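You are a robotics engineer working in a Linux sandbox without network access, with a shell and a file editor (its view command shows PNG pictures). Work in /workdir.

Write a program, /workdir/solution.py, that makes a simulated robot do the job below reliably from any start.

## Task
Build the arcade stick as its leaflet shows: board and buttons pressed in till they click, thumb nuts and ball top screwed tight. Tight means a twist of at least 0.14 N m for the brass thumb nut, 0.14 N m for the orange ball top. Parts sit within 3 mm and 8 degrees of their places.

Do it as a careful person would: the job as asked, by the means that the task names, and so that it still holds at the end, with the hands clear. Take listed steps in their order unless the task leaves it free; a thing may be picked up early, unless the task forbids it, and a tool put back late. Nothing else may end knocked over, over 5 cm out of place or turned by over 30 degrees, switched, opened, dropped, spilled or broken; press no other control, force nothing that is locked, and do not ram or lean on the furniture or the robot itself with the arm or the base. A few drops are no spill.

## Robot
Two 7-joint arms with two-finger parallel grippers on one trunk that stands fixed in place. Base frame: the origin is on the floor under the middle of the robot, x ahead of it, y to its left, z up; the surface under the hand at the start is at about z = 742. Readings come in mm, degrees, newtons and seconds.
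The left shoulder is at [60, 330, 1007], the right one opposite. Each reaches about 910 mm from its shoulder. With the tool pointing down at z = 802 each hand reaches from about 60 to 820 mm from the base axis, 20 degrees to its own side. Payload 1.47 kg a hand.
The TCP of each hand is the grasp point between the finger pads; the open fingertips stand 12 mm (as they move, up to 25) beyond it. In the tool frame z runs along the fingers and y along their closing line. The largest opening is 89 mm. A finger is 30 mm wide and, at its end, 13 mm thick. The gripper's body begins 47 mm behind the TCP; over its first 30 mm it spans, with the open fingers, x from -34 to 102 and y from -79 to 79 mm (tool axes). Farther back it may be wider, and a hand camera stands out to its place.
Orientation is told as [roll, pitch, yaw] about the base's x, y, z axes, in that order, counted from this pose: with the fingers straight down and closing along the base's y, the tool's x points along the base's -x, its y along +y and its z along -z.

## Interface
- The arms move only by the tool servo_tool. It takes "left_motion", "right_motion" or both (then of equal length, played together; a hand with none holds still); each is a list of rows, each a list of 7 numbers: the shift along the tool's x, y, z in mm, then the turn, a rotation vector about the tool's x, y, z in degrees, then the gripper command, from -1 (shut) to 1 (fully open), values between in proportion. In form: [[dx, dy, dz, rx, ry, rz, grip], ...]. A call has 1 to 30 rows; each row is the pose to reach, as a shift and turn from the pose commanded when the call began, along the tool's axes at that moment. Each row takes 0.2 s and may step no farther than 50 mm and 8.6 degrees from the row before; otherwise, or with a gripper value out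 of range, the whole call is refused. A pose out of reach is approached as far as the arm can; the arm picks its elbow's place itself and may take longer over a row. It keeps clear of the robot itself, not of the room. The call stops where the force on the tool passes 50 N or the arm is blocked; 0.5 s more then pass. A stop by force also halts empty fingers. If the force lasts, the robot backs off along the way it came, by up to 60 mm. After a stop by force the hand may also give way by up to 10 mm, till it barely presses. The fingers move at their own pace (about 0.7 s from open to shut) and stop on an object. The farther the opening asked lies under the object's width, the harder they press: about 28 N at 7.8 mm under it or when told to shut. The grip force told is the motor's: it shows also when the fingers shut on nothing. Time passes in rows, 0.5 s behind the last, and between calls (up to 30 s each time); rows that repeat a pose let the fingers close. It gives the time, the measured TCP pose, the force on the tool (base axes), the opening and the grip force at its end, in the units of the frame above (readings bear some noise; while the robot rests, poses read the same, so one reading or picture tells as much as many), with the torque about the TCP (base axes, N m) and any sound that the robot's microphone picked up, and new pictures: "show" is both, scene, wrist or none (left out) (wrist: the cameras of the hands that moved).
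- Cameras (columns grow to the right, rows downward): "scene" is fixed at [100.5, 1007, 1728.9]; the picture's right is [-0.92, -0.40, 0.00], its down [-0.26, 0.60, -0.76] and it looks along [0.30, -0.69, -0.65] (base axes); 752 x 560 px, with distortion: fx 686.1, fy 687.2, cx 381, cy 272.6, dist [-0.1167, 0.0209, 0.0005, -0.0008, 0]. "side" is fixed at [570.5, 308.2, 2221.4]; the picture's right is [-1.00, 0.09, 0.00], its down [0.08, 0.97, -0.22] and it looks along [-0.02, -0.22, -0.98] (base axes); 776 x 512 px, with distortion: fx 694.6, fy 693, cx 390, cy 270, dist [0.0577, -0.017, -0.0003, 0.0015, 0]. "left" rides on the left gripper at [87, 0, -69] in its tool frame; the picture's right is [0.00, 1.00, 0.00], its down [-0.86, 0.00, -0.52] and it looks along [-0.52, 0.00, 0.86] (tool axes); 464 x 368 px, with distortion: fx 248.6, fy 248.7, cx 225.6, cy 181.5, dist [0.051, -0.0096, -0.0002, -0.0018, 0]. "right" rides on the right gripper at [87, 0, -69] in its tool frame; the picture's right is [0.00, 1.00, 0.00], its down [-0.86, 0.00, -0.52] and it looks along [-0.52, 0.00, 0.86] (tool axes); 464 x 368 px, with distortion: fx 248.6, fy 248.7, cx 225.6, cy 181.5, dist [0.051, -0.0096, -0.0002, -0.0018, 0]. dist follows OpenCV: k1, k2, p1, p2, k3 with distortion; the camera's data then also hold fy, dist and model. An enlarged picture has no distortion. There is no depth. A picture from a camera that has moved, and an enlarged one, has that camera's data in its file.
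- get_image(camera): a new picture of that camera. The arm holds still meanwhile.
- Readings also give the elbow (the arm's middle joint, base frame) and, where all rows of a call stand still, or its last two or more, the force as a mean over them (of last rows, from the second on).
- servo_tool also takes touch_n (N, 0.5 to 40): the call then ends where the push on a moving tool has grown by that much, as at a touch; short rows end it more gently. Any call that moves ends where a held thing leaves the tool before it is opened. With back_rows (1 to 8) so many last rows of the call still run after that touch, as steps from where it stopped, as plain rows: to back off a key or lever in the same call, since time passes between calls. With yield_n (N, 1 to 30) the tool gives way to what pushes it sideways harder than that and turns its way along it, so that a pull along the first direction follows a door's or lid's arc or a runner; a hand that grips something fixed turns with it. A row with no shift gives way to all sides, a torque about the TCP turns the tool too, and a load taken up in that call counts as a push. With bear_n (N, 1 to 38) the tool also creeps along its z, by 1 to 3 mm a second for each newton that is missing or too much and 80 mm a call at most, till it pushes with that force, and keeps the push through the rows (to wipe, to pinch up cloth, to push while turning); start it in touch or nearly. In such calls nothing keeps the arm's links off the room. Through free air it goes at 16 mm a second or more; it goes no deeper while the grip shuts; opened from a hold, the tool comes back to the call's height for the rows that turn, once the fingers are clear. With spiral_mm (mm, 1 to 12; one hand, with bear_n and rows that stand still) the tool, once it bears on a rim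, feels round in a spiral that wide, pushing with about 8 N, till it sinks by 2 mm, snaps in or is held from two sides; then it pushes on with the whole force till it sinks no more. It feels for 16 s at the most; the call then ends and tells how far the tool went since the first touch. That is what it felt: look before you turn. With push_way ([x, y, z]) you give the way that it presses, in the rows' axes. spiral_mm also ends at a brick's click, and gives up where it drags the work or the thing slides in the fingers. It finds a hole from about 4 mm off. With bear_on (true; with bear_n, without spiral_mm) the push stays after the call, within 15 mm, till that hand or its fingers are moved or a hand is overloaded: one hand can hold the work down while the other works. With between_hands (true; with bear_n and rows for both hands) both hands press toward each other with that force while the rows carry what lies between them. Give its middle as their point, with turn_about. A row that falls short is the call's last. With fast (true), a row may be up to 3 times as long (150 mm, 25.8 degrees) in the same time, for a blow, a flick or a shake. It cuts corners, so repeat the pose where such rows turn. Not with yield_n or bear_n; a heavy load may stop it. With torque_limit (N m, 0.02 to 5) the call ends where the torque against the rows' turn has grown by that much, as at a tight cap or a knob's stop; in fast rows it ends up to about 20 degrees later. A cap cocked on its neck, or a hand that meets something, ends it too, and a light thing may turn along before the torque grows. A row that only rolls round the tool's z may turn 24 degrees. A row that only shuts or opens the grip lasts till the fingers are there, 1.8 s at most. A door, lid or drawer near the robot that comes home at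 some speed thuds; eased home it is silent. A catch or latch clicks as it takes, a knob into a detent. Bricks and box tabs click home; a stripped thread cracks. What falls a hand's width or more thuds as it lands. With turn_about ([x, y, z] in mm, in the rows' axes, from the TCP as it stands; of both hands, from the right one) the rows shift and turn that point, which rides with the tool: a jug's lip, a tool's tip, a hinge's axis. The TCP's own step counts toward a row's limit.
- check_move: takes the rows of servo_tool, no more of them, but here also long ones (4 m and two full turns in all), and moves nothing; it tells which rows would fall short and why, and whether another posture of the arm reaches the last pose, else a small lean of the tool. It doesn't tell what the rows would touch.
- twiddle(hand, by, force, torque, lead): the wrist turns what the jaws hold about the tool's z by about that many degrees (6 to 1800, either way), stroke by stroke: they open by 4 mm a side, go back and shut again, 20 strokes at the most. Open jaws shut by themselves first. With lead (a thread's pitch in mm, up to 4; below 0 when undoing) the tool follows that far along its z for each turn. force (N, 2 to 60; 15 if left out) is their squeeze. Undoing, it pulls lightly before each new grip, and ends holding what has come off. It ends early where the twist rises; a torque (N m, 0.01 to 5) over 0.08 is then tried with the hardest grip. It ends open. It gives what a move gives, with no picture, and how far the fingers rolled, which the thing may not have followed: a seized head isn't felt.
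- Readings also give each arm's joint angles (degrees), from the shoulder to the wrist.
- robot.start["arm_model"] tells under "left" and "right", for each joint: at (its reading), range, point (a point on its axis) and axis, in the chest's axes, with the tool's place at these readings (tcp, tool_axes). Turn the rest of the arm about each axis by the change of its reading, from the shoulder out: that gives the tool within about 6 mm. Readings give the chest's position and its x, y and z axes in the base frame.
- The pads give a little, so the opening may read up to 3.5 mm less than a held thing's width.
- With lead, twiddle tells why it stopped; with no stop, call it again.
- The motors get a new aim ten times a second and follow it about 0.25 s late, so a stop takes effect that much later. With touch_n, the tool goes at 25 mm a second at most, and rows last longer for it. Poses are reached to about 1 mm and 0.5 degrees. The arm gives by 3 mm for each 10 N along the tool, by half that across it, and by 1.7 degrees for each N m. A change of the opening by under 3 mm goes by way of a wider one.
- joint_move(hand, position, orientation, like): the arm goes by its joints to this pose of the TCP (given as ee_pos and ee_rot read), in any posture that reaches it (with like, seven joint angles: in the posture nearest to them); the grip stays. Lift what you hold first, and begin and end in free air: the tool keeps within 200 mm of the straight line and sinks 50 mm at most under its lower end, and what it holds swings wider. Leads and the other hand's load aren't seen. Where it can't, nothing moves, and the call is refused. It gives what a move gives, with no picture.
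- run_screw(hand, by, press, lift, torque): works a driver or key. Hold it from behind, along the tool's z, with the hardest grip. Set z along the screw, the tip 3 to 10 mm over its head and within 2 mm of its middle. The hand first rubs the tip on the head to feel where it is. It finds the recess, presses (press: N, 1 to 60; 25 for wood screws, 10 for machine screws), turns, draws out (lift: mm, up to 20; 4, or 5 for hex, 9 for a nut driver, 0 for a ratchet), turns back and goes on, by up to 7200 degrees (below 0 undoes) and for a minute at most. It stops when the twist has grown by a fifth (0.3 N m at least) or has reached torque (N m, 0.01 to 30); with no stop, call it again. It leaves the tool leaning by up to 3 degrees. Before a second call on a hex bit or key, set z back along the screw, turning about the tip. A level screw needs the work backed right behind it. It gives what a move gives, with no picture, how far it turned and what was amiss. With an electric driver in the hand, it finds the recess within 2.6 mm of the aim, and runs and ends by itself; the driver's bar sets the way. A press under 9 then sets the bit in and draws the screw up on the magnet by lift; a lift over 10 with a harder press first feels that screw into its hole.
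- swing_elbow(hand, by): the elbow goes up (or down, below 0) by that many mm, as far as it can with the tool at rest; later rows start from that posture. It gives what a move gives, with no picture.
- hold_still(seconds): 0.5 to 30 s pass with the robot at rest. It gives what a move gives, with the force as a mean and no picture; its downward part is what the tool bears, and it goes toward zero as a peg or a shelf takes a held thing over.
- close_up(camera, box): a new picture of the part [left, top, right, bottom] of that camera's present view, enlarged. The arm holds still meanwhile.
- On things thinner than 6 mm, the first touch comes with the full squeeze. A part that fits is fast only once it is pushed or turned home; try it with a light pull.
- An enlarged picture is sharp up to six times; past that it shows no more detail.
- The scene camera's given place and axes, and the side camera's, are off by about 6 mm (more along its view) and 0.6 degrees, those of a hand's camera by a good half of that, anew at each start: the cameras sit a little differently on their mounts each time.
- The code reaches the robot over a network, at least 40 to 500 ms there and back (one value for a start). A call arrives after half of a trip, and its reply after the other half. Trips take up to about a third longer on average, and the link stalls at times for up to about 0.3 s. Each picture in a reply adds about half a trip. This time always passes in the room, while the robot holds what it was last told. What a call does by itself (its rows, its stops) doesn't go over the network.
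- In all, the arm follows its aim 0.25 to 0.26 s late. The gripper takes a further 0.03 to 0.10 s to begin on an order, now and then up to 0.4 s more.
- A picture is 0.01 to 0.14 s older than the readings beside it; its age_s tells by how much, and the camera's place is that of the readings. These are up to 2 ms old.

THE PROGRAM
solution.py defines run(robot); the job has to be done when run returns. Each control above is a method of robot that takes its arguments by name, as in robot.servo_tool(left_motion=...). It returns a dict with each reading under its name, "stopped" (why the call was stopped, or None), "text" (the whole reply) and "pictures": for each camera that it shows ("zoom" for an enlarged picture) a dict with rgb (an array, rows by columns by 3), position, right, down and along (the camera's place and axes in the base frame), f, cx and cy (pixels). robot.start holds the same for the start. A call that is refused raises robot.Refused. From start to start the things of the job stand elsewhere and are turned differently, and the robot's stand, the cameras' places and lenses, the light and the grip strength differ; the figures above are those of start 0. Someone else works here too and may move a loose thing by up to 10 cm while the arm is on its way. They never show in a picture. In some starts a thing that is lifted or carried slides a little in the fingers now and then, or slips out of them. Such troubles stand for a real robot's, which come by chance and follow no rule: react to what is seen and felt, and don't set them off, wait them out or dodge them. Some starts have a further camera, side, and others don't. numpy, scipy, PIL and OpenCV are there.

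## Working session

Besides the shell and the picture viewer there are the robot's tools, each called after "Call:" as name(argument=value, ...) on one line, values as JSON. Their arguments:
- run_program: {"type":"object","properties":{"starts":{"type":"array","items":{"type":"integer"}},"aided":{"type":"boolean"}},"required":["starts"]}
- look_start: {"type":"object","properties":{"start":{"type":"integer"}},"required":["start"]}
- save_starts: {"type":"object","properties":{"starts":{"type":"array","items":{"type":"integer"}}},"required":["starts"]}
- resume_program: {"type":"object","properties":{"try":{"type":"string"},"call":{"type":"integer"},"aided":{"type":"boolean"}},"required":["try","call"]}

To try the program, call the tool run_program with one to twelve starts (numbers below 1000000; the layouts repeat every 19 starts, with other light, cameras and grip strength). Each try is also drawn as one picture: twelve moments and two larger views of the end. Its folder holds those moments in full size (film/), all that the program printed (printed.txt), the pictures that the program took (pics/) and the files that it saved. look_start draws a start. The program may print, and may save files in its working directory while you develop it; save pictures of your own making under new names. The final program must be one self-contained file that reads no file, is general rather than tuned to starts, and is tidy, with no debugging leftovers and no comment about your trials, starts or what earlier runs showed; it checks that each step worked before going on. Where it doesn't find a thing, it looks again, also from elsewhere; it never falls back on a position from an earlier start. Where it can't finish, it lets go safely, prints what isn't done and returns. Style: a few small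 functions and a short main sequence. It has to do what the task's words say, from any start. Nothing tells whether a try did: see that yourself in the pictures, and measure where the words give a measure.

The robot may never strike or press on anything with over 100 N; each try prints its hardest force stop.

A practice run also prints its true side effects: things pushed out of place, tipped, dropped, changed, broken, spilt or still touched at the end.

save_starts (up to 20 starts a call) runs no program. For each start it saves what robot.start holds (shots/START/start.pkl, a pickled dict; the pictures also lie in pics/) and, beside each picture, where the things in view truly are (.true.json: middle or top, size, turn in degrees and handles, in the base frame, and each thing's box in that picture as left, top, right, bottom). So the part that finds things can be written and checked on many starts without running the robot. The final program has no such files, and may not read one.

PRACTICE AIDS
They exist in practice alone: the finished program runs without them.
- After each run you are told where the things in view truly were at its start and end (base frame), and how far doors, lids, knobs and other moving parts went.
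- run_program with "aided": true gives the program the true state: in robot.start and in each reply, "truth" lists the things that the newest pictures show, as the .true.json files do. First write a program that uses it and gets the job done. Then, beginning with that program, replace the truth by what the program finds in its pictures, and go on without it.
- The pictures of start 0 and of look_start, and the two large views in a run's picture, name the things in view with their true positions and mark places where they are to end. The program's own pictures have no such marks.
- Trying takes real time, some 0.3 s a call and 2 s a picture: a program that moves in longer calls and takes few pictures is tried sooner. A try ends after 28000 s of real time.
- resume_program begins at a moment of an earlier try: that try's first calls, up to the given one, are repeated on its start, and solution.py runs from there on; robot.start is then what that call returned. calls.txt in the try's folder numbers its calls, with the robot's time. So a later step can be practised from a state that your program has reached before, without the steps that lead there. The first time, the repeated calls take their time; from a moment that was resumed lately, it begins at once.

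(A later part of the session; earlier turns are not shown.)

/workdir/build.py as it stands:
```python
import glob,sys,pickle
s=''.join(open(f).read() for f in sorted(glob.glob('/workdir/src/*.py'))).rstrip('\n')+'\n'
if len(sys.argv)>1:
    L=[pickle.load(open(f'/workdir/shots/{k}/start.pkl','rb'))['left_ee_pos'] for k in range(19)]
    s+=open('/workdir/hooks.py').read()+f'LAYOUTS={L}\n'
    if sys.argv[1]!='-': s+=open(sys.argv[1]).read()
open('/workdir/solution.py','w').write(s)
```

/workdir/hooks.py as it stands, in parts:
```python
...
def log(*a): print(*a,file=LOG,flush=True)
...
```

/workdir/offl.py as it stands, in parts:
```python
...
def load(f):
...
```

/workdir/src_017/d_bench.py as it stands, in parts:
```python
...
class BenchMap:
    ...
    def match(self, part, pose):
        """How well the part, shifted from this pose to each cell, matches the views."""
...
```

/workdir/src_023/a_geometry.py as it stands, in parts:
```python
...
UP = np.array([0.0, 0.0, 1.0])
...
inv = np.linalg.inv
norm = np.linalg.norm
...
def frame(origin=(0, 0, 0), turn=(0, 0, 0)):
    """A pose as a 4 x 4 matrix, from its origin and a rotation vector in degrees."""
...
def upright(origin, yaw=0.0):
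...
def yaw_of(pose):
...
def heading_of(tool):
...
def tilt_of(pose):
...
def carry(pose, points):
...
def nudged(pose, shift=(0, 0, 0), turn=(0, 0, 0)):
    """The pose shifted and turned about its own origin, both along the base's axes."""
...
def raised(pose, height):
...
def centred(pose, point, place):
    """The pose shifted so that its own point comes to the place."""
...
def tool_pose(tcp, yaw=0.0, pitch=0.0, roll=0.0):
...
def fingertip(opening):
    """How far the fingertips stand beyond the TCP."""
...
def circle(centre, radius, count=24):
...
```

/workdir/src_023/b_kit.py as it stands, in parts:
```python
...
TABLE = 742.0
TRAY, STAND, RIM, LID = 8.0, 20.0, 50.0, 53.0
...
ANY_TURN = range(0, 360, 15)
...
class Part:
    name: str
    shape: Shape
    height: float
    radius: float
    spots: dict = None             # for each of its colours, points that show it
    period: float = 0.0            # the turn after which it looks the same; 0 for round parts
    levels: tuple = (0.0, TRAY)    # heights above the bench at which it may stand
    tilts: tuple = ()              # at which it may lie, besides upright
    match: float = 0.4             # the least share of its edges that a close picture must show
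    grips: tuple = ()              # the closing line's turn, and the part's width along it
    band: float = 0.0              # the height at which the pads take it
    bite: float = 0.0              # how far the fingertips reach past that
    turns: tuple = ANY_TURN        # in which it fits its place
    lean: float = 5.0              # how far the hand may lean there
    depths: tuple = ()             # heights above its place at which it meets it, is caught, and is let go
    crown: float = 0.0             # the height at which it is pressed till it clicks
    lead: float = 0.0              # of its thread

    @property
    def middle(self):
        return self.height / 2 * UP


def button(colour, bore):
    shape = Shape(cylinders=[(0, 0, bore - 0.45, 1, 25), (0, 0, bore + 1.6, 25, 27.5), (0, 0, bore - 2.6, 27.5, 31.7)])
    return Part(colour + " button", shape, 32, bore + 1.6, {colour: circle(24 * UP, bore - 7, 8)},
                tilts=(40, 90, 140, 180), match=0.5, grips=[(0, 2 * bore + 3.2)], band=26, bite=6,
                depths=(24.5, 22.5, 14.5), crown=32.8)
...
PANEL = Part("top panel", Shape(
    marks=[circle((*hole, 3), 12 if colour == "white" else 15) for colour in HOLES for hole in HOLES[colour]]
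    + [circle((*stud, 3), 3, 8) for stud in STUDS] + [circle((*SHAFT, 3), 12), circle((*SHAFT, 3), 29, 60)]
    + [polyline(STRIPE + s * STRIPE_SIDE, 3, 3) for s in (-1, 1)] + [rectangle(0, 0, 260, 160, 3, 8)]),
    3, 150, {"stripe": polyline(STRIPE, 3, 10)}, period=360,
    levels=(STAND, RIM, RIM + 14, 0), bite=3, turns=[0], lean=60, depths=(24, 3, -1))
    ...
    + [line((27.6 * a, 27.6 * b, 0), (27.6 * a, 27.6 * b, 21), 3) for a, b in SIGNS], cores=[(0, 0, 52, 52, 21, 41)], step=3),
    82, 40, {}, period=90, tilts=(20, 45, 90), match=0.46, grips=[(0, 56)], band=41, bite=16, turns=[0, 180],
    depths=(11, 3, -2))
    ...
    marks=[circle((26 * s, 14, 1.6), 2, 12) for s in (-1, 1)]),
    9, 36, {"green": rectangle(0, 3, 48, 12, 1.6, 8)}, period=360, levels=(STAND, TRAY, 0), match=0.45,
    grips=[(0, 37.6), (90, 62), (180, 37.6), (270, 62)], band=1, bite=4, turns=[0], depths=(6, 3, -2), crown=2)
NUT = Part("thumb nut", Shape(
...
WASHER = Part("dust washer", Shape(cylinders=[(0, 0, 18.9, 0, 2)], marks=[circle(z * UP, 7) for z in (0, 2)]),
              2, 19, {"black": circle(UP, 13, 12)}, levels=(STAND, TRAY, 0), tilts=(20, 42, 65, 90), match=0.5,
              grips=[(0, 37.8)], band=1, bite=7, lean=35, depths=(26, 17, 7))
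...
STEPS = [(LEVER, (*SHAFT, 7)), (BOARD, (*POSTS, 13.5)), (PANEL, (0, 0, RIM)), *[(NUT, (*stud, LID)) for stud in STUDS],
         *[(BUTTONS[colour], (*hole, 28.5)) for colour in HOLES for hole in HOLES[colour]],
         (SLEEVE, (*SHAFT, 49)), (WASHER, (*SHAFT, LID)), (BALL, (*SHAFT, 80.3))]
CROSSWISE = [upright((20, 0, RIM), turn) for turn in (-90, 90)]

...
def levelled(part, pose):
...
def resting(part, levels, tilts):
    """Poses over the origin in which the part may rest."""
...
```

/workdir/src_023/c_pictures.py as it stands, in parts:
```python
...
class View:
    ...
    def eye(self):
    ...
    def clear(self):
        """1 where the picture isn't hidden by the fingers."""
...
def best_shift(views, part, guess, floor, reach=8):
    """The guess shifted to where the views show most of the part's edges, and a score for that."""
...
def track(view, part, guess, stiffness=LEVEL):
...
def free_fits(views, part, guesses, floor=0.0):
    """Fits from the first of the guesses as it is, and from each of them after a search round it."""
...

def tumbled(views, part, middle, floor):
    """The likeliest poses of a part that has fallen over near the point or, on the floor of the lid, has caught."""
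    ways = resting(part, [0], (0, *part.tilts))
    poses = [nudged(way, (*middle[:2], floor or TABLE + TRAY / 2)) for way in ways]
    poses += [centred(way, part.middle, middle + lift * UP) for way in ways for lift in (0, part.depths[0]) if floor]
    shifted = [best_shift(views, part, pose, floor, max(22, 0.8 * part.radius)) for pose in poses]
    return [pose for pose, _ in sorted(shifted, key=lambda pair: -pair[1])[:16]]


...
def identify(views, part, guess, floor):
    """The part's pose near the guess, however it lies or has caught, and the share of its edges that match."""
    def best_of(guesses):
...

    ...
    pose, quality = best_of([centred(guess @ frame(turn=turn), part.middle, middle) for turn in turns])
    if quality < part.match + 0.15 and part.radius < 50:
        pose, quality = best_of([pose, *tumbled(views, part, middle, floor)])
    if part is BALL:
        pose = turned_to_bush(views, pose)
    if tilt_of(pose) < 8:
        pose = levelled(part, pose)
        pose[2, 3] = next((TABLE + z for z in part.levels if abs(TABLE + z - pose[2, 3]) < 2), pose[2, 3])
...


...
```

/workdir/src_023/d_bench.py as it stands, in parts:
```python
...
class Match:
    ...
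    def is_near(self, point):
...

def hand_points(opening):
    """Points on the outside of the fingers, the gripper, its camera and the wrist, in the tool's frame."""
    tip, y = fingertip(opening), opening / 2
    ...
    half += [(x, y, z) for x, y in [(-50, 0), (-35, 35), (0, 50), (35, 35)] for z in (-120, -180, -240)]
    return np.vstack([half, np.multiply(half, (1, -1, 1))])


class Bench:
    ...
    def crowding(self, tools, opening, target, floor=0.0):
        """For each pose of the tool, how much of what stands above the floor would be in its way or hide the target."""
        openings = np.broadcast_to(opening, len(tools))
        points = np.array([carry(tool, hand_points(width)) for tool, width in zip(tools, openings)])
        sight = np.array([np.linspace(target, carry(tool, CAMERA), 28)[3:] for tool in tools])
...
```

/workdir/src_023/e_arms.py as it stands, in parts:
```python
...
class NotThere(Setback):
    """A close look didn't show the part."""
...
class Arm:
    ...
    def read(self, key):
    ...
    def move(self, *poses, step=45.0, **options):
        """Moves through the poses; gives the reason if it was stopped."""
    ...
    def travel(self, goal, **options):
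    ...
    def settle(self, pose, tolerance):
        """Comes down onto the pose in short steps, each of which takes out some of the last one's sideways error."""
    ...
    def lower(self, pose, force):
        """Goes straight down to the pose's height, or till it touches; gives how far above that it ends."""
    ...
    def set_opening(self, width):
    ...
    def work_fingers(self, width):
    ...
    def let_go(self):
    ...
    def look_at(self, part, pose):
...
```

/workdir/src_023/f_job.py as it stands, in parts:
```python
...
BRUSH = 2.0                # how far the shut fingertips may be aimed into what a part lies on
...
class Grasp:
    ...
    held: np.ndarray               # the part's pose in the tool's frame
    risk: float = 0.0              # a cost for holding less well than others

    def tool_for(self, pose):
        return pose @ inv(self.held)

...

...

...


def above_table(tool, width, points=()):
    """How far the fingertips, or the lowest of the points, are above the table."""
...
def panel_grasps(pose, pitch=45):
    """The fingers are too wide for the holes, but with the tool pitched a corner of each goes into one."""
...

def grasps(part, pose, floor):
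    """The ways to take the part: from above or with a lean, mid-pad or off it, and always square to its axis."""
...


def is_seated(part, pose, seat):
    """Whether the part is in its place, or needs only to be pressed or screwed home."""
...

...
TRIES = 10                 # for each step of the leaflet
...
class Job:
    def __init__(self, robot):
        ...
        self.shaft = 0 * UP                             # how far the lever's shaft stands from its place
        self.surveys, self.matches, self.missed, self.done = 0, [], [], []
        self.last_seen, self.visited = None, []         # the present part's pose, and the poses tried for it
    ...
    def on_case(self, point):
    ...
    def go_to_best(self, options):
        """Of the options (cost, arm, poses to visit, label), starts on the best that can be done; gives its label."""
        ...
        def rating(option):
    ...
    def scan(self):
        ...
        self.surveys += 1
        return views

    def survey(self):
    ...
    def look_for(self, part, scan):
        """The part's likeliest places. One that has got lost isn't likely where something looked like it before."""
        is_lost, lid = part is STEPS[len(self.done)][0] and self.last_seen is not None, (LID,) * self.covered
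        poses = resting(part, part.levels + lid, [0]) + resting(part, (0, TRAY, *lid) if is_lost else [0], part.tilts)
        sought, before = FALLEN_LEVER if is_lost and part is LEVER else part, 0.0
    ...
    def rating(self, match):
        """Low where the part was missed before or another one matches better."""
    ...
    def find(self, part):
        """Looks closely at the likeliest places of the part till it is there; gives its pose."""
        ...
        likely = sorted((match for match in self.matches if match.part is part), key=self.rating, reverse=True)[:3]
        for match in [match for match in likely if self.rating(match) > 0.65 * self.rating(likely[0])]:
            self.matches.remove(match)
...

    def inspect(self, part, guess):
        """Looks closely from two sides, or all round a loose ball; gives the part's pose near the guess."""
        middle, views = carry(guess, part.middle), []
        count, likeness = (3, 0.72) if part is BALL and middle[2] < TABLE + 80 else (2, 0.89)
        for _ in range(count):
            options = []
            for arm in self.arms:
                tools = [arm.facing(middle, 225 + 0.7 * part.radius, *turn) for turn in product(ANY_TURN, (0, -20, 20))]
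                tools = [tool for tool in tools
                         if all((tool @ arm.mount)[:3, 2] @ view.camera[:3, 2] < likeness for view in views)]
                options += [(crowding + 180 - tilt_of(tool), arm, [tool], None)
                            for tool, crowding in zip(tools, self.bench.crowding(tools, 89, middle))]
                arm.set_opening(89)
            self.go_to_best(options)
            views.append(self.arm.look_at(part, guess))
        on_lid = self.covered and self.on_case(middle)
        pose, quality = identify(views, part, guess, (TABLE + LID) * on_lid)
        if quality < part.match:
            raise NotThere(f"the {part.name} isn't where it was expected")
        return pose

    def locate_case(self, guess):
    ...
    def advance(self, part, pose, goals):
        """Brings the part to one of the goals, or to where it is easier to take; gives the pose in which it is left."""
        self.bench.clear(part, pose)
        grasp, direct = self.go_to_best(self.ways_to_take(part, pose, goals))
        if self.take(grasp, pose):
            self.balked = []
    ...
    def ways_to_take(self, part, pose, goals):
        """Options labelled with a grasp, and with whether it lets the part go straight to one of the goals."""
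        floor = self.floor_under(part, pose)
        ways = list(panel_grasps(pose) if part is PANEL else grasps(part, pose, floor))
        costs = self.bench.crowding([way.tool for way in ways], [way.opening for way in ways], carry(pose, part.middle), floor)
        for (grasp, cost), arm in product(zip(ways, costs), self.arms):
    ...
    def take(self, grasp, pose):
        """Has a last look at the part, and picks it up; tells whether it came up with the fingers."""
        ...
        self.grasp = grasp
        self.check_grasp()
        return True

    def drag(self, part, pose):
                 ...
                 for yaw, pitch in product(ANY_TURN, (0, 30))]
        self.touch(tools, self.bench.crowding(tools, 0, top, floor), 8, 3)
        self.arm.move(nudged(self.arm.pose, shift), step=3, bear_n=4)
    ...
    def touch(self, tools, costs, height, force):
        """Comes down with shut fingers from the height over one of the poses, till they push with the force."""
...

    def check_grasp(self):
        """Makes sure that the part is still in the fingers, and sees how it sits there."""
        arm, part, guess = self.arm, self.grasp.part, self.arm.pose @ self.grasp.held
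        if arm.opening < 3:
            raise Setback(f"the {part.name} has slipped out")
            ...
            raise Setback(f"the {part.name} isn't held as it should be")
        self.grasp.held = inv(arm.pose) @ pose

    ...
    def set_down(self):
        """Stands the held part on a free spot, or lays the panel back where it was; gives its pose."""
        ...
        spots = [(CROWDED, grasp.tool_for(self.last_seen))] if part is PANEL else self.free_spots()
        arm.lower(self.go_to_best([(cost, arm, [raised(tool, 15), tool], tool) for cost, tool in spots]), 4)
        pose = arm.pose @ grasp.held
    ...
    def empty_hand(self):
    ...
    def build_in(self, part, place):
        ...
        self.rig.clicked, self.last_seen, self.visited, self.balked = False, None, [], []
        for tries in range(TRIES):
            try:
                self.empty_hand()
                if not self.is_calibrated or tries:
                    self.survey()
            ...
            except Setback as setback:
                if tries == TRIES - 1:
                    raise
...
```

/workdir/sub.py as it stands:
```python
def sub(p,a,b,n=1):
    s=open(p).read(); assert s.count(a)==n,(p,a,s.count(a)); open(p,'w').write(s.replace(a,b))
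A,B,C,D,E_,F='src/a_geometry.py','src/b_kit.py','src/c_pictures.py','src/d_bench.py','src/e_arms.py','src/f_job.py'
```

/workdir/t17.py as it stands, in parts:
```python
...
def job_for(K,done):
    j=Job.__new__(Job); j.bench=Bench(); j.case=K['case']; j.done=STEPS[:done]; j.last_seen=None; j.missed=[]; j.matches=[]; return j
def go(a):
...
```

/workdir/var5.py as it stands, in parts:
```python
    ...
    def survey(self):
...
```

Call:
run_program(starts=[7,2])

```text
start 7: the program ran to its end; ended at 432 s after 243 calls; force stops 0; side effects: none; picture: runs/024_start7/film.png
truly, at the start (base frame, mm): arcade stick case middle [375.0, -125.0, 775.0], turned -87.0 degrees; lever unit middle [518.0, 22.0, 783.0], turned 104.0 degrees; top panel middle [385.0, 194.0, 763.0], turned -90.0 degrees; orange shaft sleeve middle [714.0, 293.0, 757.0], turned -4.0 degrees; black dust washer middle [575.0, 198.0, 763.0], turned 90.0 degrees; green encoder board middle [567.0, 112.0, 766.0], turned -90.0 degrees; brass thumb nut middle [444.0, 373.0, 748.0], turned -71.0 degrees; brass thumb nut middle [614.0, 375.0, 748.0], turned 98.0 degrees; brass thumb nut middle [650.0, 288.0, 748.0], turned 36.0 degrees; brass thumb nut middle [559.0, -48.0, 748.0], turned 118.0 degrees; red arcade button middle [573.0, -249.0, 759.0], turned 99.0 degrees; red arcade button middle [628.0, -34.0, 759.0], turned -147.0 degrees; yellow arcade button middle [635.0, -165.0, 759.0], turned -24.0 degrees; yellow arcade button middle [585.0, -363.0, 759.0], turned 119.0 degrees; green arcade button middle [492.0, -298.0, 759.0], turned -47.0 degrees; green arcade button middle [579.0, -112.0, 759.0], turned 172.0 degrees
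truly, at the end (base frame, mm): arcade stick case middle [375.0, -125.0, 775.0], turned -87.0 degrees; lever unit middle [518.0, 22.0, 783.0], turned 104.0 degrees; top panel middle [385.0, 194.0, 763.0], turned -90.0 degrees; orange shaft sleeve middle [714.0, 293.0, 757.0], turned -4.0 degrees; black dust washer middle [501.0, -114.0, 743.0], turned 53.0 degrees; green encoder board middle [567.0, 112.0, 766.0], turned -90.0 degrees; brass thumb nut middle [444.0, 373.0, 748.0], turned -71.0 degrees; brass thumb nut middle [614.0, 375.0, 748.0], turned 98.0 degrees; brass thumb nut middle [650.0, 288.0, 748.0], turned 36.0 degrees; brass thumb nut middle [559.0, -48.0, 748.0], turned 118.0 degrees; red arcade button middle [573.0, -249.0, 759.0], turned 99.0 degrees; red arcade button middle [628.0, -34.0, 759.0], turned -147.0 degrees; yellow arcade button middle [635.0, -165.0, 759.0], turned -24.0 degrees; yellow arcade button middle [585.0, -363.0, 759.0], turned 119.0 degrees; green arcade button middle [492.0, -298.0, 759.0], turned -47.0 degrees; green arcade button middle [579.0, -112.0, 759.0], turned 172.0 degrees
gentle3 z0 0.5 f0 -0.2 closed 35.7 f 5.1 g 1.9 lifted 34.8 q 0.17 full 0.1
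gentle1.5 z0 0.5 f0 0.5 closed 35.8 f 3.5 g 0.3 lifted 35.8 q 0.18 full 0.0
deep z0 0.2 f0 7.0 closed 0.0 f 9.1 g 21.6 lifted 0.0 q 0.00 full -1
p30 z0 0.1 f0 -0.4 closed 38.2 f 3.3 g 27.9 lifted 38.2 q 0.47 full 0.0
p30gentle z0 0.2 f0 1.1 closed 37.2 f 2.3 g 4.7 lifted 37.2 q 0.74 full 0.0
p30deep z0 0.2 f0 5.9 closed 38.0 f 7.2 g 27.8 lifted 0.1 q 0.00 full -1
gentledeep z0 0.3 f0 7.1 closed 35.3 f 10.1 g 2.9 lifted 34.2 q 0.24 full 0.1
bear z0 0.3 f0 0.5 closed 0.1 f 5.0 g 22.2 lifted 0.1 q 0.00 full -1
p10 z0 0.3 f0 1.3 closed 37.1 f 2.8 g 27.5 lifted 37.1 q 0.78 full 37.1
p45 z0 7.9 f0 1.8 closed 0.1 f 0.6 g 20.4 lifted 0.1 q 0.00 full -1
p20gentle z0 0.3 f0 3.1 closed 36.8 f 5.0 g 3.5 lifted 34.9 q 0.26 full 0.0

start 2: the program ran to its end; ended at 464 s after 267 calls; force stops 0; side effects: none; picture: runs/024_start2/film.png
truly, at the start (base frame, mm): arcade stick case middle [384.0, -181.0, 775.0], turned -88.0 degrees; lever unit middle [539.0, -21.0, 783.0], turned -90.0 degrees; top panel middle [358.0, 116.0, 763.0], turned -99.0 degrees; orange shaft sleeve middle [635.0, -6.0, 757.0], turned 22.0 degrees; black dust washer middle [575.0, 148.0, 763.0], turned 90.0 degrees; green encoder board middle [567.0, 62.0, 766.0], turned -90.0 degrees; brass thumb nut middle [563.0, 409.0, 748.0], turned -149.0 degrees; brass thumb nut middle [639.0, 164.0, 748.0], turned 18.0 degrees; brass thumb nut middle [652.0, 311.0, 748.0], turned -88.0 degrees; brass thumb nut middle [581.0, -119.0, 748.0], turned 37.0 degrees; red arcade button middle [607.0, -185.0, 759.0], turned 79.0 degrees; red arcade button middle [694.0, -240.0, 759.0], turned 152.0 degrees; yellow arcade button middle [517.0, -174.0, 759.0], turned 143.0 degrees; yellow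 arcade button middle [517.0, -336.0, 759.0], turned -93.0 degrees; green arcade button middle [418.0, -390.0, 759.0], turned 169.0 degrees; green arcade button middle [517.0, -98.0, 759.0], turned -160.0 degrees
truly, at the end (base frame, mm): arcade stick case middle [384.0, -181.0, 775.0], turned -88.0 degrees; lever unit middle [539.0, -21.0, 783.0], turned -90.0 degrees; top panel middle [358.0, 116.0, 763.0], turned -99.0 degrees; orange shaft sleeve middle [635.0, -6.0, 757.0], turned 22.0 degrees; black dust washer middle [576.0, 206.0, 755.0], turned 81.0 degrees; green encoder board middle [567.0, 62.0, 766.0], turned -90.0 degrees; brass thumb nut middle [563.0, 409.0, 748.0], turned -149.0 degrees; brass thumb nut middle [639.0, 164.0, 748.0], turned 18.0 degrees; brass thumb nut middle [652.0, 311.0, 748.0], turned -88.0 degrees; brass thumb nut middle [581.0, -119.0, 748.0], turned 37.0 degrees; red arcade button middle [607.0, -185.0, 759.0], turned 79.0 degrees; red arcade button middle [694.0, -240.0, 759.0], turned 152.0 degrees; yellow arcade button middle [517.0, -174.0, 759.0], turned 143.0 degrees; yellow arcade button middle [517.0, -336.0, 759.0], turned -93.0 degrees; green arcade button middle [418.0, -390.0, 759.0], turned 169.0 degrees; green arcade button middle [517.0, -98.0, 759.0], turned -160.0 degrees
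gentle3 z0 -2.0 f0 -0.1 closed 38.0 f 0.4 g 10.8 lifted 38.0 q 0.61 full 38.0
gentle1.5 z0 -1.5 f0 -0.2 closed 38.2 f -0.3 g 3.7 lifted 38.2 q 0.68 full 38.2
deep z0 -3.8 f0 4.1 closed 37.7 f 7.4 g 28.3 lifted 37.7 q 0.44 full 37.7
p30 z0 -1.2 f0 -0.4 closed 37.7 f -0.6 g 27.8 lifted 37.7 q 0.73 full 37.7
p30gentle z0 -2.9 f0 -0.4 closed 38.0 f 0.7 g 7.8 lifted 38.0 q 0.55 full 38.0
p30deep z0 -3.7 f0 2.6 closed 37.9 f 3.9 g 26.2 lifted 37.9 q 0.84 full 37.9
gentledeep z0 -3.8 f0 5.2 closed 37.8 f 5.6 g 10.6 lifted 37.8 q 0.53 full 37.8
bear z0 -1.1 f0 0.1 closed 37.6 f 21.1 g 27.8 lifted 37.6 q 0.27 full 37.6
p10 z0 -2.2 f0 0.3 closed 38.0 f 0.3 g 27.3 lifted 38.0 q 0.65 full 38.0
p45 z0 -2.3 f0 0.3 closed 37.6 f -0.2 g 27.3 lifted 37.6 q 0.80 full 37.6
p20gentle z0 -3.8 f0 1.2 closed 37.5 f 1.9 g 8.4 lifted 37.5 q 0.80 full 37.5
```

```bash
cd /workdir && cat > var6.py <<'E'
def variant(s,robot):
    global _run
    LIMIT[0]=1100
    def _run(robot):
        j=Job(robot); j.survey(); part=WASHER; pose=j.find(part); home=pose
        j.bench.clear(part,pose)
        grasp,_=j.go_to_best([o for o in j.ways_to_take(part,pose,[]) if abs(o[3][0].pitch)<1 and o[3][0].risk<2])
        j.take(grasp,pose); arm=j.arm
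        pose=j.set_down(); yaw=heading_of(arm.pose)
        M=[(10,-15,0),(5,-15,0),(15,-15,0),(10,-12,0),(20,-15,0),(-10,15,0),(10,-15,2),(5,-11,0),(-10,12,0),(20,-13,0),(10,-15,0),(10,-10,1),(-20,15,0),(3,-8,1)]
        for pitch,x,deep in (M if s==7 else M[::-1]):
            op=52; arm.set_opening(op); guess=pose
            def at(pose):
                t=centred(tool_pose(0*UP,yaw,pitch),(x,0,fingertip(37.8)),pose[:3,3]); return raised(t,-above_table(t,op))
            arm.move(raised(at(pose),45)); pose,q=track(arm.look_at(part,pose),part,pose)
            if q<0.5: pose=j.inspect(part,guess); arm=j.arm; arm.set_opening(op); arm.travel(raised(at(pose),45))
            t=at(pose); arm.settle(raised(t,6),0.7); arm.lower(raised(t,-0.3-deep),4)
            z0=arm.pose[2,3]-t[2,3]
            arm.work_fingers(0)
            o1=arm.opening; f1=arm.read('force')[2]; held=inv(arm.pose)@pose
            arm.move(raised(arm.pose,30),step=10); o2=arm.opening; up=arm.pose
            if o2>30: arm.move(raised(up,90),nudged(raised(up,90),(-60,40,0),40*UP),raised(up,90),up)
            o3=arm.opening; p,qu=max(free_fits([arm.look_at(part,arm.pose@held)],part,[arm.pose@held]),key=lambda f:f[1])
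            print(pitch,x,deep,f'z0 {z0:.1f} closed {o1} f {f1} lifted {o2} carried {o3} q {qu:.2f} tilt {tilt_of(p):.0f}')
            if o3>30: arm.move(raised(t,8)); arm.lower(t,2); arm.work_fingers(48); arm.move(raised(arm.pose,30),step=10)
E
python3 build.py var6.py
```

```text
(no output)
```

Call:
run_program(starts=[7,3])

```text
start 7: the program ran to its end; ended at 300 s after 140 calls; force stops 0; side effects: none; picture: runs/025_start7/film.png
truly, at the start (base frame, mm): arcade stick case middle [375.0, -125.0, 775.0], turned -87.0 degrees; lever unit middle [518.0, 22.0, 783.0], turned 104.0 degrees; top panel middle [385.0, 194.0, 763.0], turned -90.0 degrees; orange shaft sleeve middle [714.0, 293.0, 757.0], turned -4.0 degrees; black dust washer middle [575.0, 198.0, 763.0], turned 90.0 degrees; green encoder board middle [567.0, 112.0, 766.0], turned -90.0 degrees; brass thumb nut middle [444.0, 373.0, 748.0], turned -71.0 degrees; brass thumb nut middle [614.0, 375.0, 748.0], turned 98.0 degrees; brass thumb nut middle [650.0, 288.0, 748.0], turned 36.0 degrees; brass thumb nut middle [559.0, -48.0, 748.0], turned 118.0 degrees; red arcade button middle [573.0, -249.0, 759.0], turned 99.0 degrees; red arcade button middle [628.0, -34.0, 759.0], turned -147.0 degrees; yellow arcade button middle [635.0, -165.0, 759.0], turned -24.0 degrees; yellow arcade button middle [585.0, -363.0, 759.0], turned 119.0 degrees; green arcade button middle [492.0, -298.0, 759.0], turned -47.0 degrees; green arcade button middle [579.0, -112.0, 759.0], turned 172.0 degrees
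truly, at the end (base frame, mm): arcade stick case middle [375.0, -125.0, 775.0], turned -87.0 degrees; lever unit middle [518.0, 22.0, 783.0], turned 104.0 degrees; top panel middle [385.0, 194.0, 763.0], turned -90.0 degrees; orange shaft sleeve middle [714.0, 293.0, 757.0], turned -4.0 degrees; black dust washer middle [747.0, 181.0, 743.0], turned 1.0 degrees; green encoder board middle [567.0, 112.0, 766.0], turned -90.0 degrees; brass thumb nut middle [444.0, 373.0, 748.0], turned -71.0 degrees; brass thumb nut middle [614.0, 375.0, 748.0], turned 98.0 degrees; brass thumb nut middle [650.0, 288.0, 748.0], turned 36.0 degrees; brass thumb nut middle [559.0, -48.0, 748.0], turned 118.0 degrees; red arcade button middle [573.0, -249.0, 759.0], turned 99.0 degrees; red arcade button middle [628.0, -34.0, 759.0], turned -147.0 degrees; yellow arcade button middle [635.0, -165.0, 759.0], turned -24.0 degrees; yellow arcade button middle [585.0, -363.0, 759.0], turned 119.0 degrees; green arcade button middle [492.0, -298.0, 759.0], turned -47.0 degrees; green arcade button middle [579.0, -112.0, 759.0], turned 172.0 degrees
10 -15 0 z0 0.3 closed 0.0 f 5.2 lifted 0.0 carried 0.0 q 0.00 tilt 0
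y: _run(robot)
         ~~~~^^^^^^^
  File "solution.py", line 1514, in _run
    if q<0.5: pose=j.inspect(part,guess); arm=j.arm; arm.set_opening(op); arm.travel(raised(at(pose),45))
                   ~~~~~~~~~^^^^^^^^^^^^
  File "solution.py", line 1166, in inspect
    raise NotThere(f"the {part.name} isn't where it was expected")
<run_path>.NotThere: the dust washer isn't where it was expected

start 3: the program ran to its end; ended at 405 s after 254 calls; force stops 0; side effects: none; picture: runs/025_start3/film.png
truly, at the start (base frame, mm): arcade stick case middle [376.0, -121.0, 775.0], turned -91.0 degrees; lever unit middle [546.0, -116.0, 783.0], turned 4.0 degrees; top panel middle [348.0, 173.0, 763.0], turned -98.0 degrees; orange shaft sleeve middle [494.0, 177.0, 765.0], turned -83.0 degrees; black dust washer middle [575.0, 248.0, 763.0], turned 90.0 degrees; green encoder board middle [567.0, 162.0, 766.0], turned -90.0 degrees; brass thumb nut middle [586.0, 384.0, 756.0], turned 150.0 degrees; brass thumb nut middle [620.0, 338.0, 748.0], turned 112.0 degrees; brass thumb nut middle [435.0, 364.0, 748.0], turned -167.0 degrees; brass thumb nut middle [631.0, 204.0, 748.0], turned -57.0 degrees; red arcade button middle [500.0, 75.0, 759.0], turned -69.0 degrees; red arcade button middle [625.0, -112.0, 759.0], turned 78.0 degrees; yellow arcade button middle [587.0, -16.0, 759.0], turned -35.0 degrees; yellow arcade button middle [442.0, -309.0, 759.0], turned -6.0 degrees; green arcade button middle [630.0, -197.0, 759.0], turned -99.0 degrees; green arcade button middle [679.0, -311.0, 759.0], turned 113.0 degrees
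truly, at the end (base frame, mm): 
3 -8 1 z0 0.4 closed 0.0 f 8.2 lifted 0.0 carried 0.0 q 0.54 tilt 12
-20 15 0 z0 0.3 closed 0.1 f 7.4 lifted 0.1 carried 0.1 q 0.48 tilt 0
10 -10 1 z0 -0.0 closed 0.0 f 10.2 lifted 0.0 carried 0.0 q 0.72 tilt 8
10 -15 0 z0 0.3 closed 38.2 f 5.9 lifted 38.2 carried 38.2 q 0.84 tilt 0
20 -13 0 z0 0.8 closed 0.0 f 5.0 lifted 0.0 carried 0.0 q 0.00 tilt 0
-10 12 0 z0 0.3 closed 0.0 f 8.0 lifted 0.0 carried 0.0 q 0.60 tilt 0
5 -11 0 z0 0.2 closed 0.0 f 7.5 lifted 0.0 carried 0.0 q 0.00 tilt 0
10 -15 2 z0 0.2 closed 0.1 f 2.3 lifted 0.1 carried 0.1 q 0.00 tilt 0
-10 15 0 z0 0.4 closed 37.5 f 4.9 lifted 37.5 carried 0.0 q 0.25 tilt 5
20 -15 0 z0 0.5 closed 36.9 f 5.2 lifted 36.9 carried 36.7 q 0.76 tilt 3
10 -12 0 z0 0.3 closed 36.4 f 6.4 lifted 36.4 carried 36.6 q 0.80 tilt 0
15 -15 0 z0 0.4 closed 36.5 f 3.6 lifted 36.5 carried 36.4 q 0.86 tilt 21
5 -15 0 z0 0.3 closed 0.0 f 6.6 lifted 0.0 carried 0.0 q 0.00 tilt 0
10 -15 0 z0 0.1 closed 36.8 f 4.3 lifted 0.0 carried 0.0 q 0.00 tilt 0
```

```bash
cd /workdir && cat > t23.py <<'E'
exec(open('offl.py').read())
S=pickle.load(open('shots/8/start.pkl','rb'))
def elbow(h,j):
    M=S['arm_model'][h]; T=np.eye(4)
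    for k in range(3):
        p=np.array(M['point'][k]); T=T@frame(p)@frame(turn=np.array(M['axis'][k])*(j[k]-M['at'][k]))@frame(-p)
    return carry(T,M['point'][3])+S['chest position']
print(elbow('right',S['right_joint angles']),S['right_elbow'])
rows=[]
for f in glob.glob('runs/02[13]_start*/log.txt'):
    for l in open(f):
        m=re.match(r'    t(\d+) \[\d+\] (\w) (\S+) (\[.*?\]) (\[.*?\]) F.* j(\[.*?\])(.*)',l)
        if m and m[3].startswith(('travel','lower')):
            e=elbow({'l':'left','r':'right'}[m[2]],eval(m[6])); rows.append((e[2],f[5:-8],m[1],m[2],m[3][:22],m[4],m[5],m[6],e.round(),m[7][:40]))
z=np.array([r[0] for r in rows]); print(np.percentile(z,[0,.1,.5,1,5,20,50]))
seen=set()
for r in sorted(rows,key=lambda r:r[0]):
    k=(r[1],int(r[2])//40)
    if k not in seen and r[0]<1030: seen.add(k); print(*r[1:])
E
python3 t23.py | head -30; grep -h -B1 "k0.._check_grasp_top" runs/02[13]_start*/log.txt | grep " take<\|close_on<" | sed -E 's/.* o([0-9.]+) .*/\1/' | sort -n | tr '\n' ' '; python3 - <<'E'
exec(open('/workdir/offl.py').read())
print(sorted({(round(g.width,1),round(g.risk)) for g in panel_grasps(frame((0,0,762)))}))
E
```

```text
[  38.05 -514.33 1239.58] [38.3, -513.3, 1240.2]
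[ 999.24 1048.61 1089.16 1127.19 1173.05 1225.21 1270.18]
023_start8 1572 r lower<set_down<empty_h [489.1, -21.1, 785.4] [2.8, 65.0, -72.3] [-52, 88, 70, 119, -26, 35, -87] [ 280. -531.  999.]  the right forearm leant on something, u
15.1 15.7 34.9 35.1 35.1 35.2 35.2 35.2 35.2 35.2 35.2 35.3 35.3 35.3 35.4 35.5 35.5 35.5 35.5 35.6 35.6 35.6 35.7 36.0 [(np.float64(14.0), 47), (np.float64(14.6), 46), (np.float64(19.3), 37), (np.float64(39.2), 1)]
```

```bash
cd /workdir && ls runs/023_start8/film/; python3 - <<'E'
import cv2,glob,numpy as np
f=sorted(glob.glob('/workdir/runs/023_start8/film/*'))
ims=[cv2.resize(cv2.imread(x),(752,560)) for x in (f[9],f[10])]
cv2.imwrite('/workdir/v/a.png',np.hstack(ims))
E
grep "^    t15[0-7]. " runs/023_start8/log.txt | cut -c1-330 | tail -8
```

```text
00_0s.png
01_56s.png
02_96s.png
03_158s.png
04_301s.png
05_447s.png
06_687s.png
07_911s.png
08_1142s.png
09_1404s.png
10_1651s.png
11_1967s.png
    t1552 [2633] r take<advance<mount [474.4, 22.7, 800.6] [0.0, -19.9, -91.0] F[-0.3, -0.4, 1.1] o12.3 j[14, 45, 42, 91, -42, 76, -19] 
    t1558 [2647] r travel<go_to_best [495.2, -21.5, 841.2] [0.3, 64.9, -105.0] F[0.7, 0.3, 0.1] o12.3 j[-52, 70, 69, 142, -18, -12, -70] 
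    t1560 [2651] r travel<go_to_best [488.1, -25.5, 817.9] [2.7, 65.5, -102.1] F[-0.3, 0.0, -0.2] o12.3 j[-52, 74, 66, 142, -22, -13, -73] the right forearm leant on something, up to 54 N | hardest press of base, trunk or arm so far: 53 N | stopped in row 4 (right hand): the arm was blocked (forearm on something outside); the co
    t1565 [2661] r travel<go_to_best [476.2, -21.3, 795.1] [1.7, 65.3, -103.7] F[-1.0, -0.4, 0.4] o12.3 j[-50, 75, 62, 143, -24, -17, -72] the right forearm leant on something, up to 33 N | hardest press of base, trunk or arm so far: 53 N | stopped in row 14 (right hand): the arm was blocked (forearm on something outside); the c
    t1570 [2674] r travel<go_to_best [487.0, -21.3, 788.0] [0.4, 65.1, -74.5] F[0.3, 0.0, 0.1] o12.3 j[-52, 88, 71, 119, -25, 35, -86] the right forearm leant on something, up to 13 N | hardest press of base, trunk or arm so far: 53 N
    t1572 [2679] r lower<set_down<empty_hand [489.1, -21.1, 785.4] [2.8, 65.0, -72.3] F[-0.5, 0.4, 0.0] o12.3 j[-52, 88, 70, 119, -26, 35, -87] the right forearm leant on something, up to 47 N | hardest press of base, trunk or arm so far: 53 N
    t1573 [2681] r work_fingers<let_go<release<set_do [489.3, -21.1, 785.0] [2.8, 64.9, -72.3] F[0.0, 0.0, -0.3] o22.3 j[-52, 88, 70, 119, -26, 35, -87] the right forearm leant on something, up to 50 N | hardest press of base, trunk or arm so far: 53 N
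    t1575 [2683] r let_go<release<set_down [486.6, -20.7, 800.8] [0.2, 65.1, -74.7] F[0.0, 0.6, -0.5] o23.0 j[-52, 86, 72, 120, -25, 35, -85] the right forearm leant on something, up to 50 N | hardest press of base, trunk or arm so far: 53 N
```

View /workdir/v/a.png

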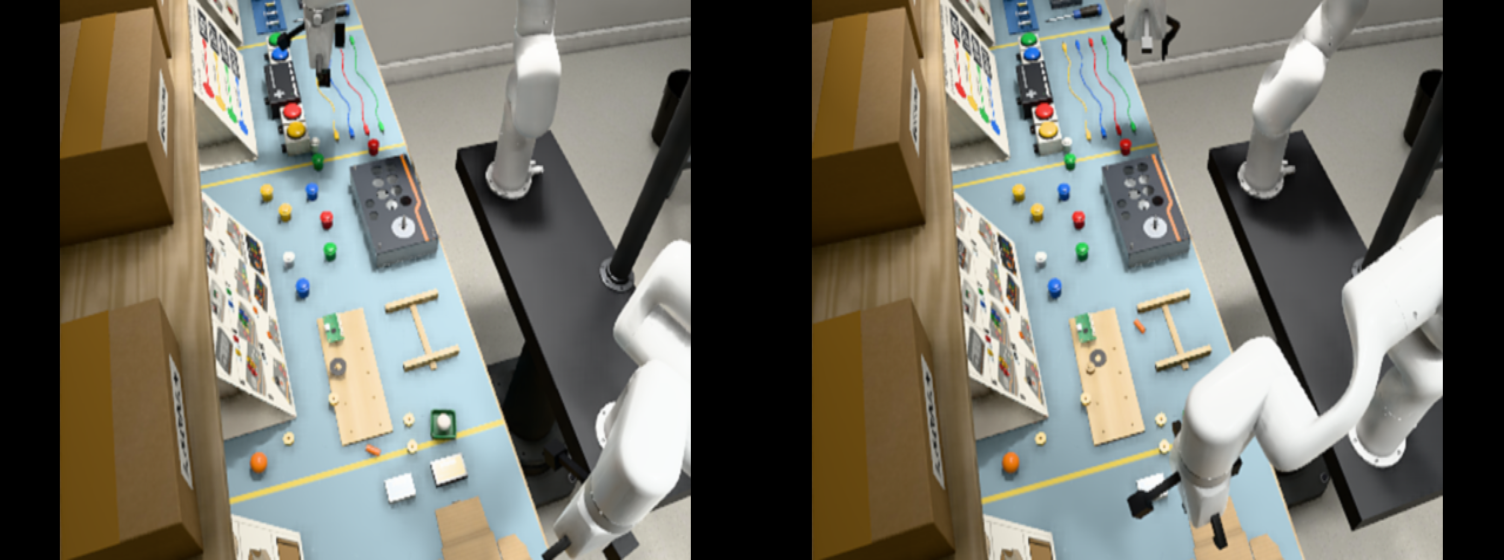

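```bash
cd /workdir && cat > ed9.py <<'E'
exec(open('sub.py').read())
sub(B,"period=90, tilts=(20, 45, 90), match=0.46","period=90, tilts=(20, 45, 90, 123), match=0.46")
sub(B,"""period=360, levels=(STAND, TRAY, 0), match=0.45,
    grips=""","""period=360, levels=(STAND, TRAY, 0), tilts=(90, 180),
    match=0.45, grips=""")
sub(C,'''def tumbled(views, part, middle, floor):
    """The likeliest poses of a part that has fallen over near the point or, on the floor of the lid, has caught."""
    ways = resting(part, [0], (0, *part.tilts))
    poses = [nudged(way, (*middle[:2], floor or TABLE + TRAY / 2)) for way in ways]
    poses += [centred(way, part.middle, middle + lift * UP) for way in ways for lift in (0, part.depths[0]) if floor]
    shifted = [best_shift(views, part, pose, floor, max(22, 0.8 * part.radius)) for pose in poses]
    return [pose for pose, _ in sorted(shifted, key=lambda pair: -pair[1])[:16]]
''','''def tumbled(part, guess, floor):
    """Poses near the guess in which a dropped part may lie, or may have caught in the lid if that is the floor."""
    if part is PANEL:
        leans = np.vstack([circle(0 * UP, lean, 12)[:, :3] for lean in (5, 10, 16)])
        return [nudged(guess, lift * UP, lean) for lean in leans for lift in (-12, 0, 12)]
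    ways, middle = resting(part, [0], (0, *part.tilts)), carry(guess, part.middle)
    poses = [nudged(way, (*middle[:2], floor or TABLE + TRAY / 2)) for way in ways]
    return poses + [centred(way, part.middle, middle + lift * UP) for way in ways for lift in (0, part.depths[0]) if floor]


def likeliest(views, part, poses, floor):
    """The few poses that the views support best, each after a wide search round it."""
    shifted = [best_shift(views, part, pose, floor, np.clip(0.8 * part.radius, 22, 32)) for pose in poses]
    return [pose for pose, _ in sorted(shifted, key=lambda pair: -pair[1])[:16]]
''')
sub(C,"""    if quality < part.match + 0.15 and part.radius < 50:
        pose, quality = best_of([pose, *tumbled(views, part, middle, floor)])""","""    if quality < part.sure and part in LOOSE:
        pose, quality = best_of([pose, *likeliest(views, part, tumbled(part, guess, floor), floor)])""")
sub(B,"""    @property
    def middle(self):
        return self.height / 2 * UP
""","""    @property
    def middle(self):
        return self.height / 2 * UP

    @property
    def sure(self):
        \"\"\"The share of its edges that leaves no doubt about how it lies.\"\"\"
        return self.match + 0.15
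""")
sub(B,"CROSSWISE = [","LOOSE = {part for part, _ in STEPS}\nCROSSWISE = [")
sub(C,"""    if tilt_of(pose) < 8:
        pose = levelled(part, pose)""","""    if tilt_of(pose) < (3 if part is PANEL else 8):
        pose = levelled(part, pose)""")
sub(D,'''def hand_points(opening):
    """Points on the outside of the fingers, the gripper, its camera and the wrist, in the tool's frame."""''','''def hand_points(opening, lean):
    """Points on the fingers, the gripper, its camera and the wrist, which hangs low when the hand leans."""''')
sub(D,"""    return np.vstack([half,""","""    half += [(-50 - lean, y, z) for y in (15, 45) for z in (-240, -300)]
    return np.vstack([half,""")
sub(D,"carry(tool, hand_points(width)) for","carry(tool, hand_points(width, 180 - tilt_of(tool))) for")
sub(F,"""    risk: float = 0.0              # a cost for holding less well than others
""","""    risk: float = 0.0              # a cost for holding less well than others
    shut: float = 0.0              # the opening that the fingers are told to close to
""")
sub(F,'''def grasps(part, pose, floor):''','''def flat_grasps(part, pose, pitch=20):
    """The fingertips would ride over a thin part that lies flat, so it is pinched lightly between their corners."""
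    width = part.grips[0][1]
    for yaw in ANY_TURN:
        tool = centred(tool_pose(0 * UP, yaw, pitch), (-15, 0, fingertip(width)), pose[:3, 3] - BRUSH * UP)
        yield Grasp(part, tool, width, inv(tool) @ upright(pose[:3, 3], yaw), shut=width - 3.5)


def grasps(part, pose, floor):''')
sub(F,'''def is_seated(''','''def grasps_for(part, pose, floor):
    if part is WASHER and tilt_of(pose) < 3 and pose[2, 3] < TABLE + floor + 1.5:
        return list(flat_grasps(part, pose))
    return list(panel_grasps(pose) if part is PANEL else grasps(part, pose, floor))


def is_seated(''')
sub(F,"ways = list(panel_grasps(pose) if part is PANEL else grasps(part, pose, floor))\n        costs","ways = grasps_for(part, pose, floor)\n        costs")
sub(F,"""        arm.work_fingers(0)
        grasp.held = inv(arm.pose) @ tool @ grasp.held
        if not 3 < arm.opening < grasp.width + 8 or arm.move(raised(arm.pose, 30), step=10, touch_n=12):
            arm.let_go()
            return False
        self.grasp = grasp
        self.check_grasp()
        return True
""","""        arm.work_fingers(grasp.shut)
        grasp.held = inv(arm.pose) @ tool @ grasp.held
        if 3 < arm.opening < grasp.width + 8 and not arm.move(raised(arm.pose, 30), step=10, touch_n=12):
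            with suppress(Setback):
                self.check_grasp(grasp)
                self.grasp = grasp
                return True
        arm.lower(raised(tool, 3), 4)
        arm.let_go()
        return False
""")
sub(F,'''    def check_grasp(self):
        """Makes sure that the part is still in the fingers, and sees how it sits there."""
        arm, part, guess = self.arm, self.grasp.part, self.arm.pose @ self.grasp.held
        if arm.opening < 3:''','''    def check_grasp(self, grasp):
        """Makes sure that the part is still in the fingers, and sees how it sits there."""
        arm, part, guess = self.arm, grasp.part, self.arm.pose @ grasp.held
        if arm.opening < grasp.width / 2:''')
sub(F,"self.grasp.held = inv(arm.pose) @ pose","grasp.held = inv(arm.pose) @ pose")
sub(F,"            self.check_grasp()\n","            self.check_grasp(grasp)\n")
sub(F,"[raised(tool, 15), tool], tool) for cost, tool in spots]","[raised(tool, 45), tool], tool) for cost, tool in spots]")
sub(F,"""        self.bench.clear(part, pose)
        grasp, direct""","""        self.bench.clear(part, pose)
        self.matches = [match for match in self.matches if not match.is_near(carry(pose, part.middle))]
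        grasp, direct""")
sub(F,'''    def inspect(self, part, guess):
        """Looks closely from two sides, or all round a loose ball; gives the part's pose near the guess."""
        middle, views = carry(guess, part.middle), []
''','''    def inspect(self, part, guess):
        """Gives the part's pose near the guess; looks once more if it was seen only at the pictures' border."""
        for _ in range(2):
            middle = carry(guess, part.middle)
            floor = (TABLE + LID) * (self.covered and self.on_case(middle))
            guess, quality = identify(self.views_of(part, guess), part, guess, floor)
            if norm(carry(guess, part.middle) - middle) < 12 or not 0.75 * part.match < quality < part.sure:
                break
        if quality < part.match:
            raise NotThere(f"the {part.name} isn't where it was expected")
        return guess

    def views_of(self, part, guess):
        """Close pictures from two sides, or from all round a loose ball."""
        middle, views = carry(guess, part.middle), []
''')
sub(F,"""        on_lid = self.covered and self.on_case(middle)
        pose, quality = identify(views, part, guess, (TABLE + LID) * on_lid)
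        if quality < part.match:
            raise NotThere(f"the {part.name} isn't where it was expected")
        return pose
""","""        return views
""")
sub(F,"""        is_lost, lid = part is STEPS[len(self.done)][0] and self.last_seen is not None, (LID,) * self.covered
""","""        is_lost = part is STEPS[len(self.done)][0] and (self.last_seen is not None or self.setbacks > 1)
        lid = (LID,) * self.covered
""")
sub(F,"""        for tries in range(TRIES):
            try:
                self.empty_hand()
                if not self.is_calibrated or tries:""","""        for self.setbacks in range(TRIES):
            try:
                self.empty_hand()
                if not self.is_calibrated or self.setbacks:""")
sub(F,"if tries == TRIES - 1:","if self.setbacks == TRIES - 1:")
sub(F,"self.surveys, self.matches, self.missed, self.done = 0, [], [], []","self.surveys, self.setbacks, self.matches, self.missed, self.done = 0, 0, [], [], []")
sub(F,"> 0.65 * self.rating(likely[0])","> 0.5 * self.rating(likely[0])")
sub(F,"self.touch(tools, self.bench.crowding(tools, 0, top, floor), 8, 3)","self.touch(tools, self.bench.crowding(tools, 0, top, floor) + [180 - tilt_of(tool) for tool in tools], 8, 3)")
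E
python3 ed9.py && sed -i 's/j.missed=\[\];/j.missed=[]; j.setbacks=0;/' t16.py t17.py && cat > t24.py <<'E'
exec(open('offl.py').read())
from multiprocessing import Pool
def go(f):
    K=load(f); part=K['part']; t=time.process_time(); p,q=identify(K['views'],part,K['guess'],K['floor'])
    g=carry(K['guess'],part.middle); m=carry(p,part.middle)
    return f"{f[5:-4]} guess {g.round()} t{tilt_of(K['guess']):.0f} q {K['q']:.2f}->{q:.2f} {m.round()} y{yaw_of(p):.0f} t{tilt_of(p):.0f} {time.process_time()-t:.0f}s"
fs=[glob.glob('runs/023_start%s/k%03d_id*.pkl'%(s,k))[0] for s,ks in [(0,[29,30,36]),(1,[10,11,12,15,16,17,42,43,44,45]),(2,[26,30,31,34,38,43])] for k in ks]
for r in Pool(2).imap(go,fs): print(r)
E
export OMP_NUM_THREADS=1 OPENBLAS_NUM_THREADS=1; time python3 t24.py
```

```text
023_start0/k029_id_board guess [568.  62. 766.] t0 q 0.00->0.83 [541.  63. 769.] y-68 t94 6s
023_start0/k030_id_board guess [330. 322. 754.] t0 q 0.27->0.43 [315. 326. 748.] y-105 t173 7s
023_start0/k036_id_board guess [312. 348. 746.] t0 q 0.32->0.38 [319. 330. 755.] y-18 t176 6s
023_start1/k010_id_lever guess [538. -86. 791.] t0 q 0.19->0.69 [552. -82. 767.] y105 t119 9s
023_start1/k011_id_lever guess [568. -78. 778.] t90 q 0.28->0.63 [551. -82. 767.] y105 t119 9s
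023_start1/k012_id_lever guess [ 508. -100.  778.] t90 q 0.16->0.26 [ 537. -109.  770.] y16 t123 9s
023_start1/k015_id_lever guess [532. -54. 770.] t90 q 0.18->0.62 [552. -81. 767.] y105 t119 8s
023_start1/k016_id_lever guess [ 560. -108.  770.] t90 q 0.29->0.68 [552. -81. 767.] y106 t119 8s
023_start1/k017_id_lever guess [540. -86. 791.] t0 q 0.32->0.58 [551. -82. 766.] y105 t120 8s
023_start1/k042_id_top guess [305. 108. 764.] t0 q 0.05->0.23 [301.  84. 786.] y-84 t6 7s
023_start1/k043_id_top guess [306.  54. 794.] t0 q 0.26->0.28 [307.  54. 794.] y-88 t0 7s
023_start1/k044_id_top guess [282.  38. 764.] t0 q 0.25->0.25 [287.  47. 769.] y-91 t0 8s
023_start1/k045_id_top guess [282.  74. 764.] t0 q 0.23->0.36 [306.  53. 791.] y-87 t0 7s
023_start2/k026_id_board guess [566.  62. 766.] t0 q 0.69->0.67 [567.  62. 767.] y-90 t0 1s
023_start2/k030_id_board guess [567.  62. 767.] t0 q 0.00->0.00 [572.  41. 760.] y0 t164 6s
023_start2/k031_id_board guess [524.  58. 766.] t0 q 0.41->0.79 [524.  58. 754.] y-86 t179 6s
023_start2/k034_id_board guess [524.  58. 766.] t0 q 0.37->0.69 [524.  58. 754.] y94 t180 1s
023_start2/k038_id_board guess [528.  60. 754.] t0 q 0.47->0.69 [524.  58. 755.] y94 t179 1s
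023_start2/k043_id_board guess [560. -38. 753.] t0 q 0.54->0.88 [563. -39. 746.] y0 t179 1s
real	0m59.730s
user	1m54.329s
sys	0m0.999s
```

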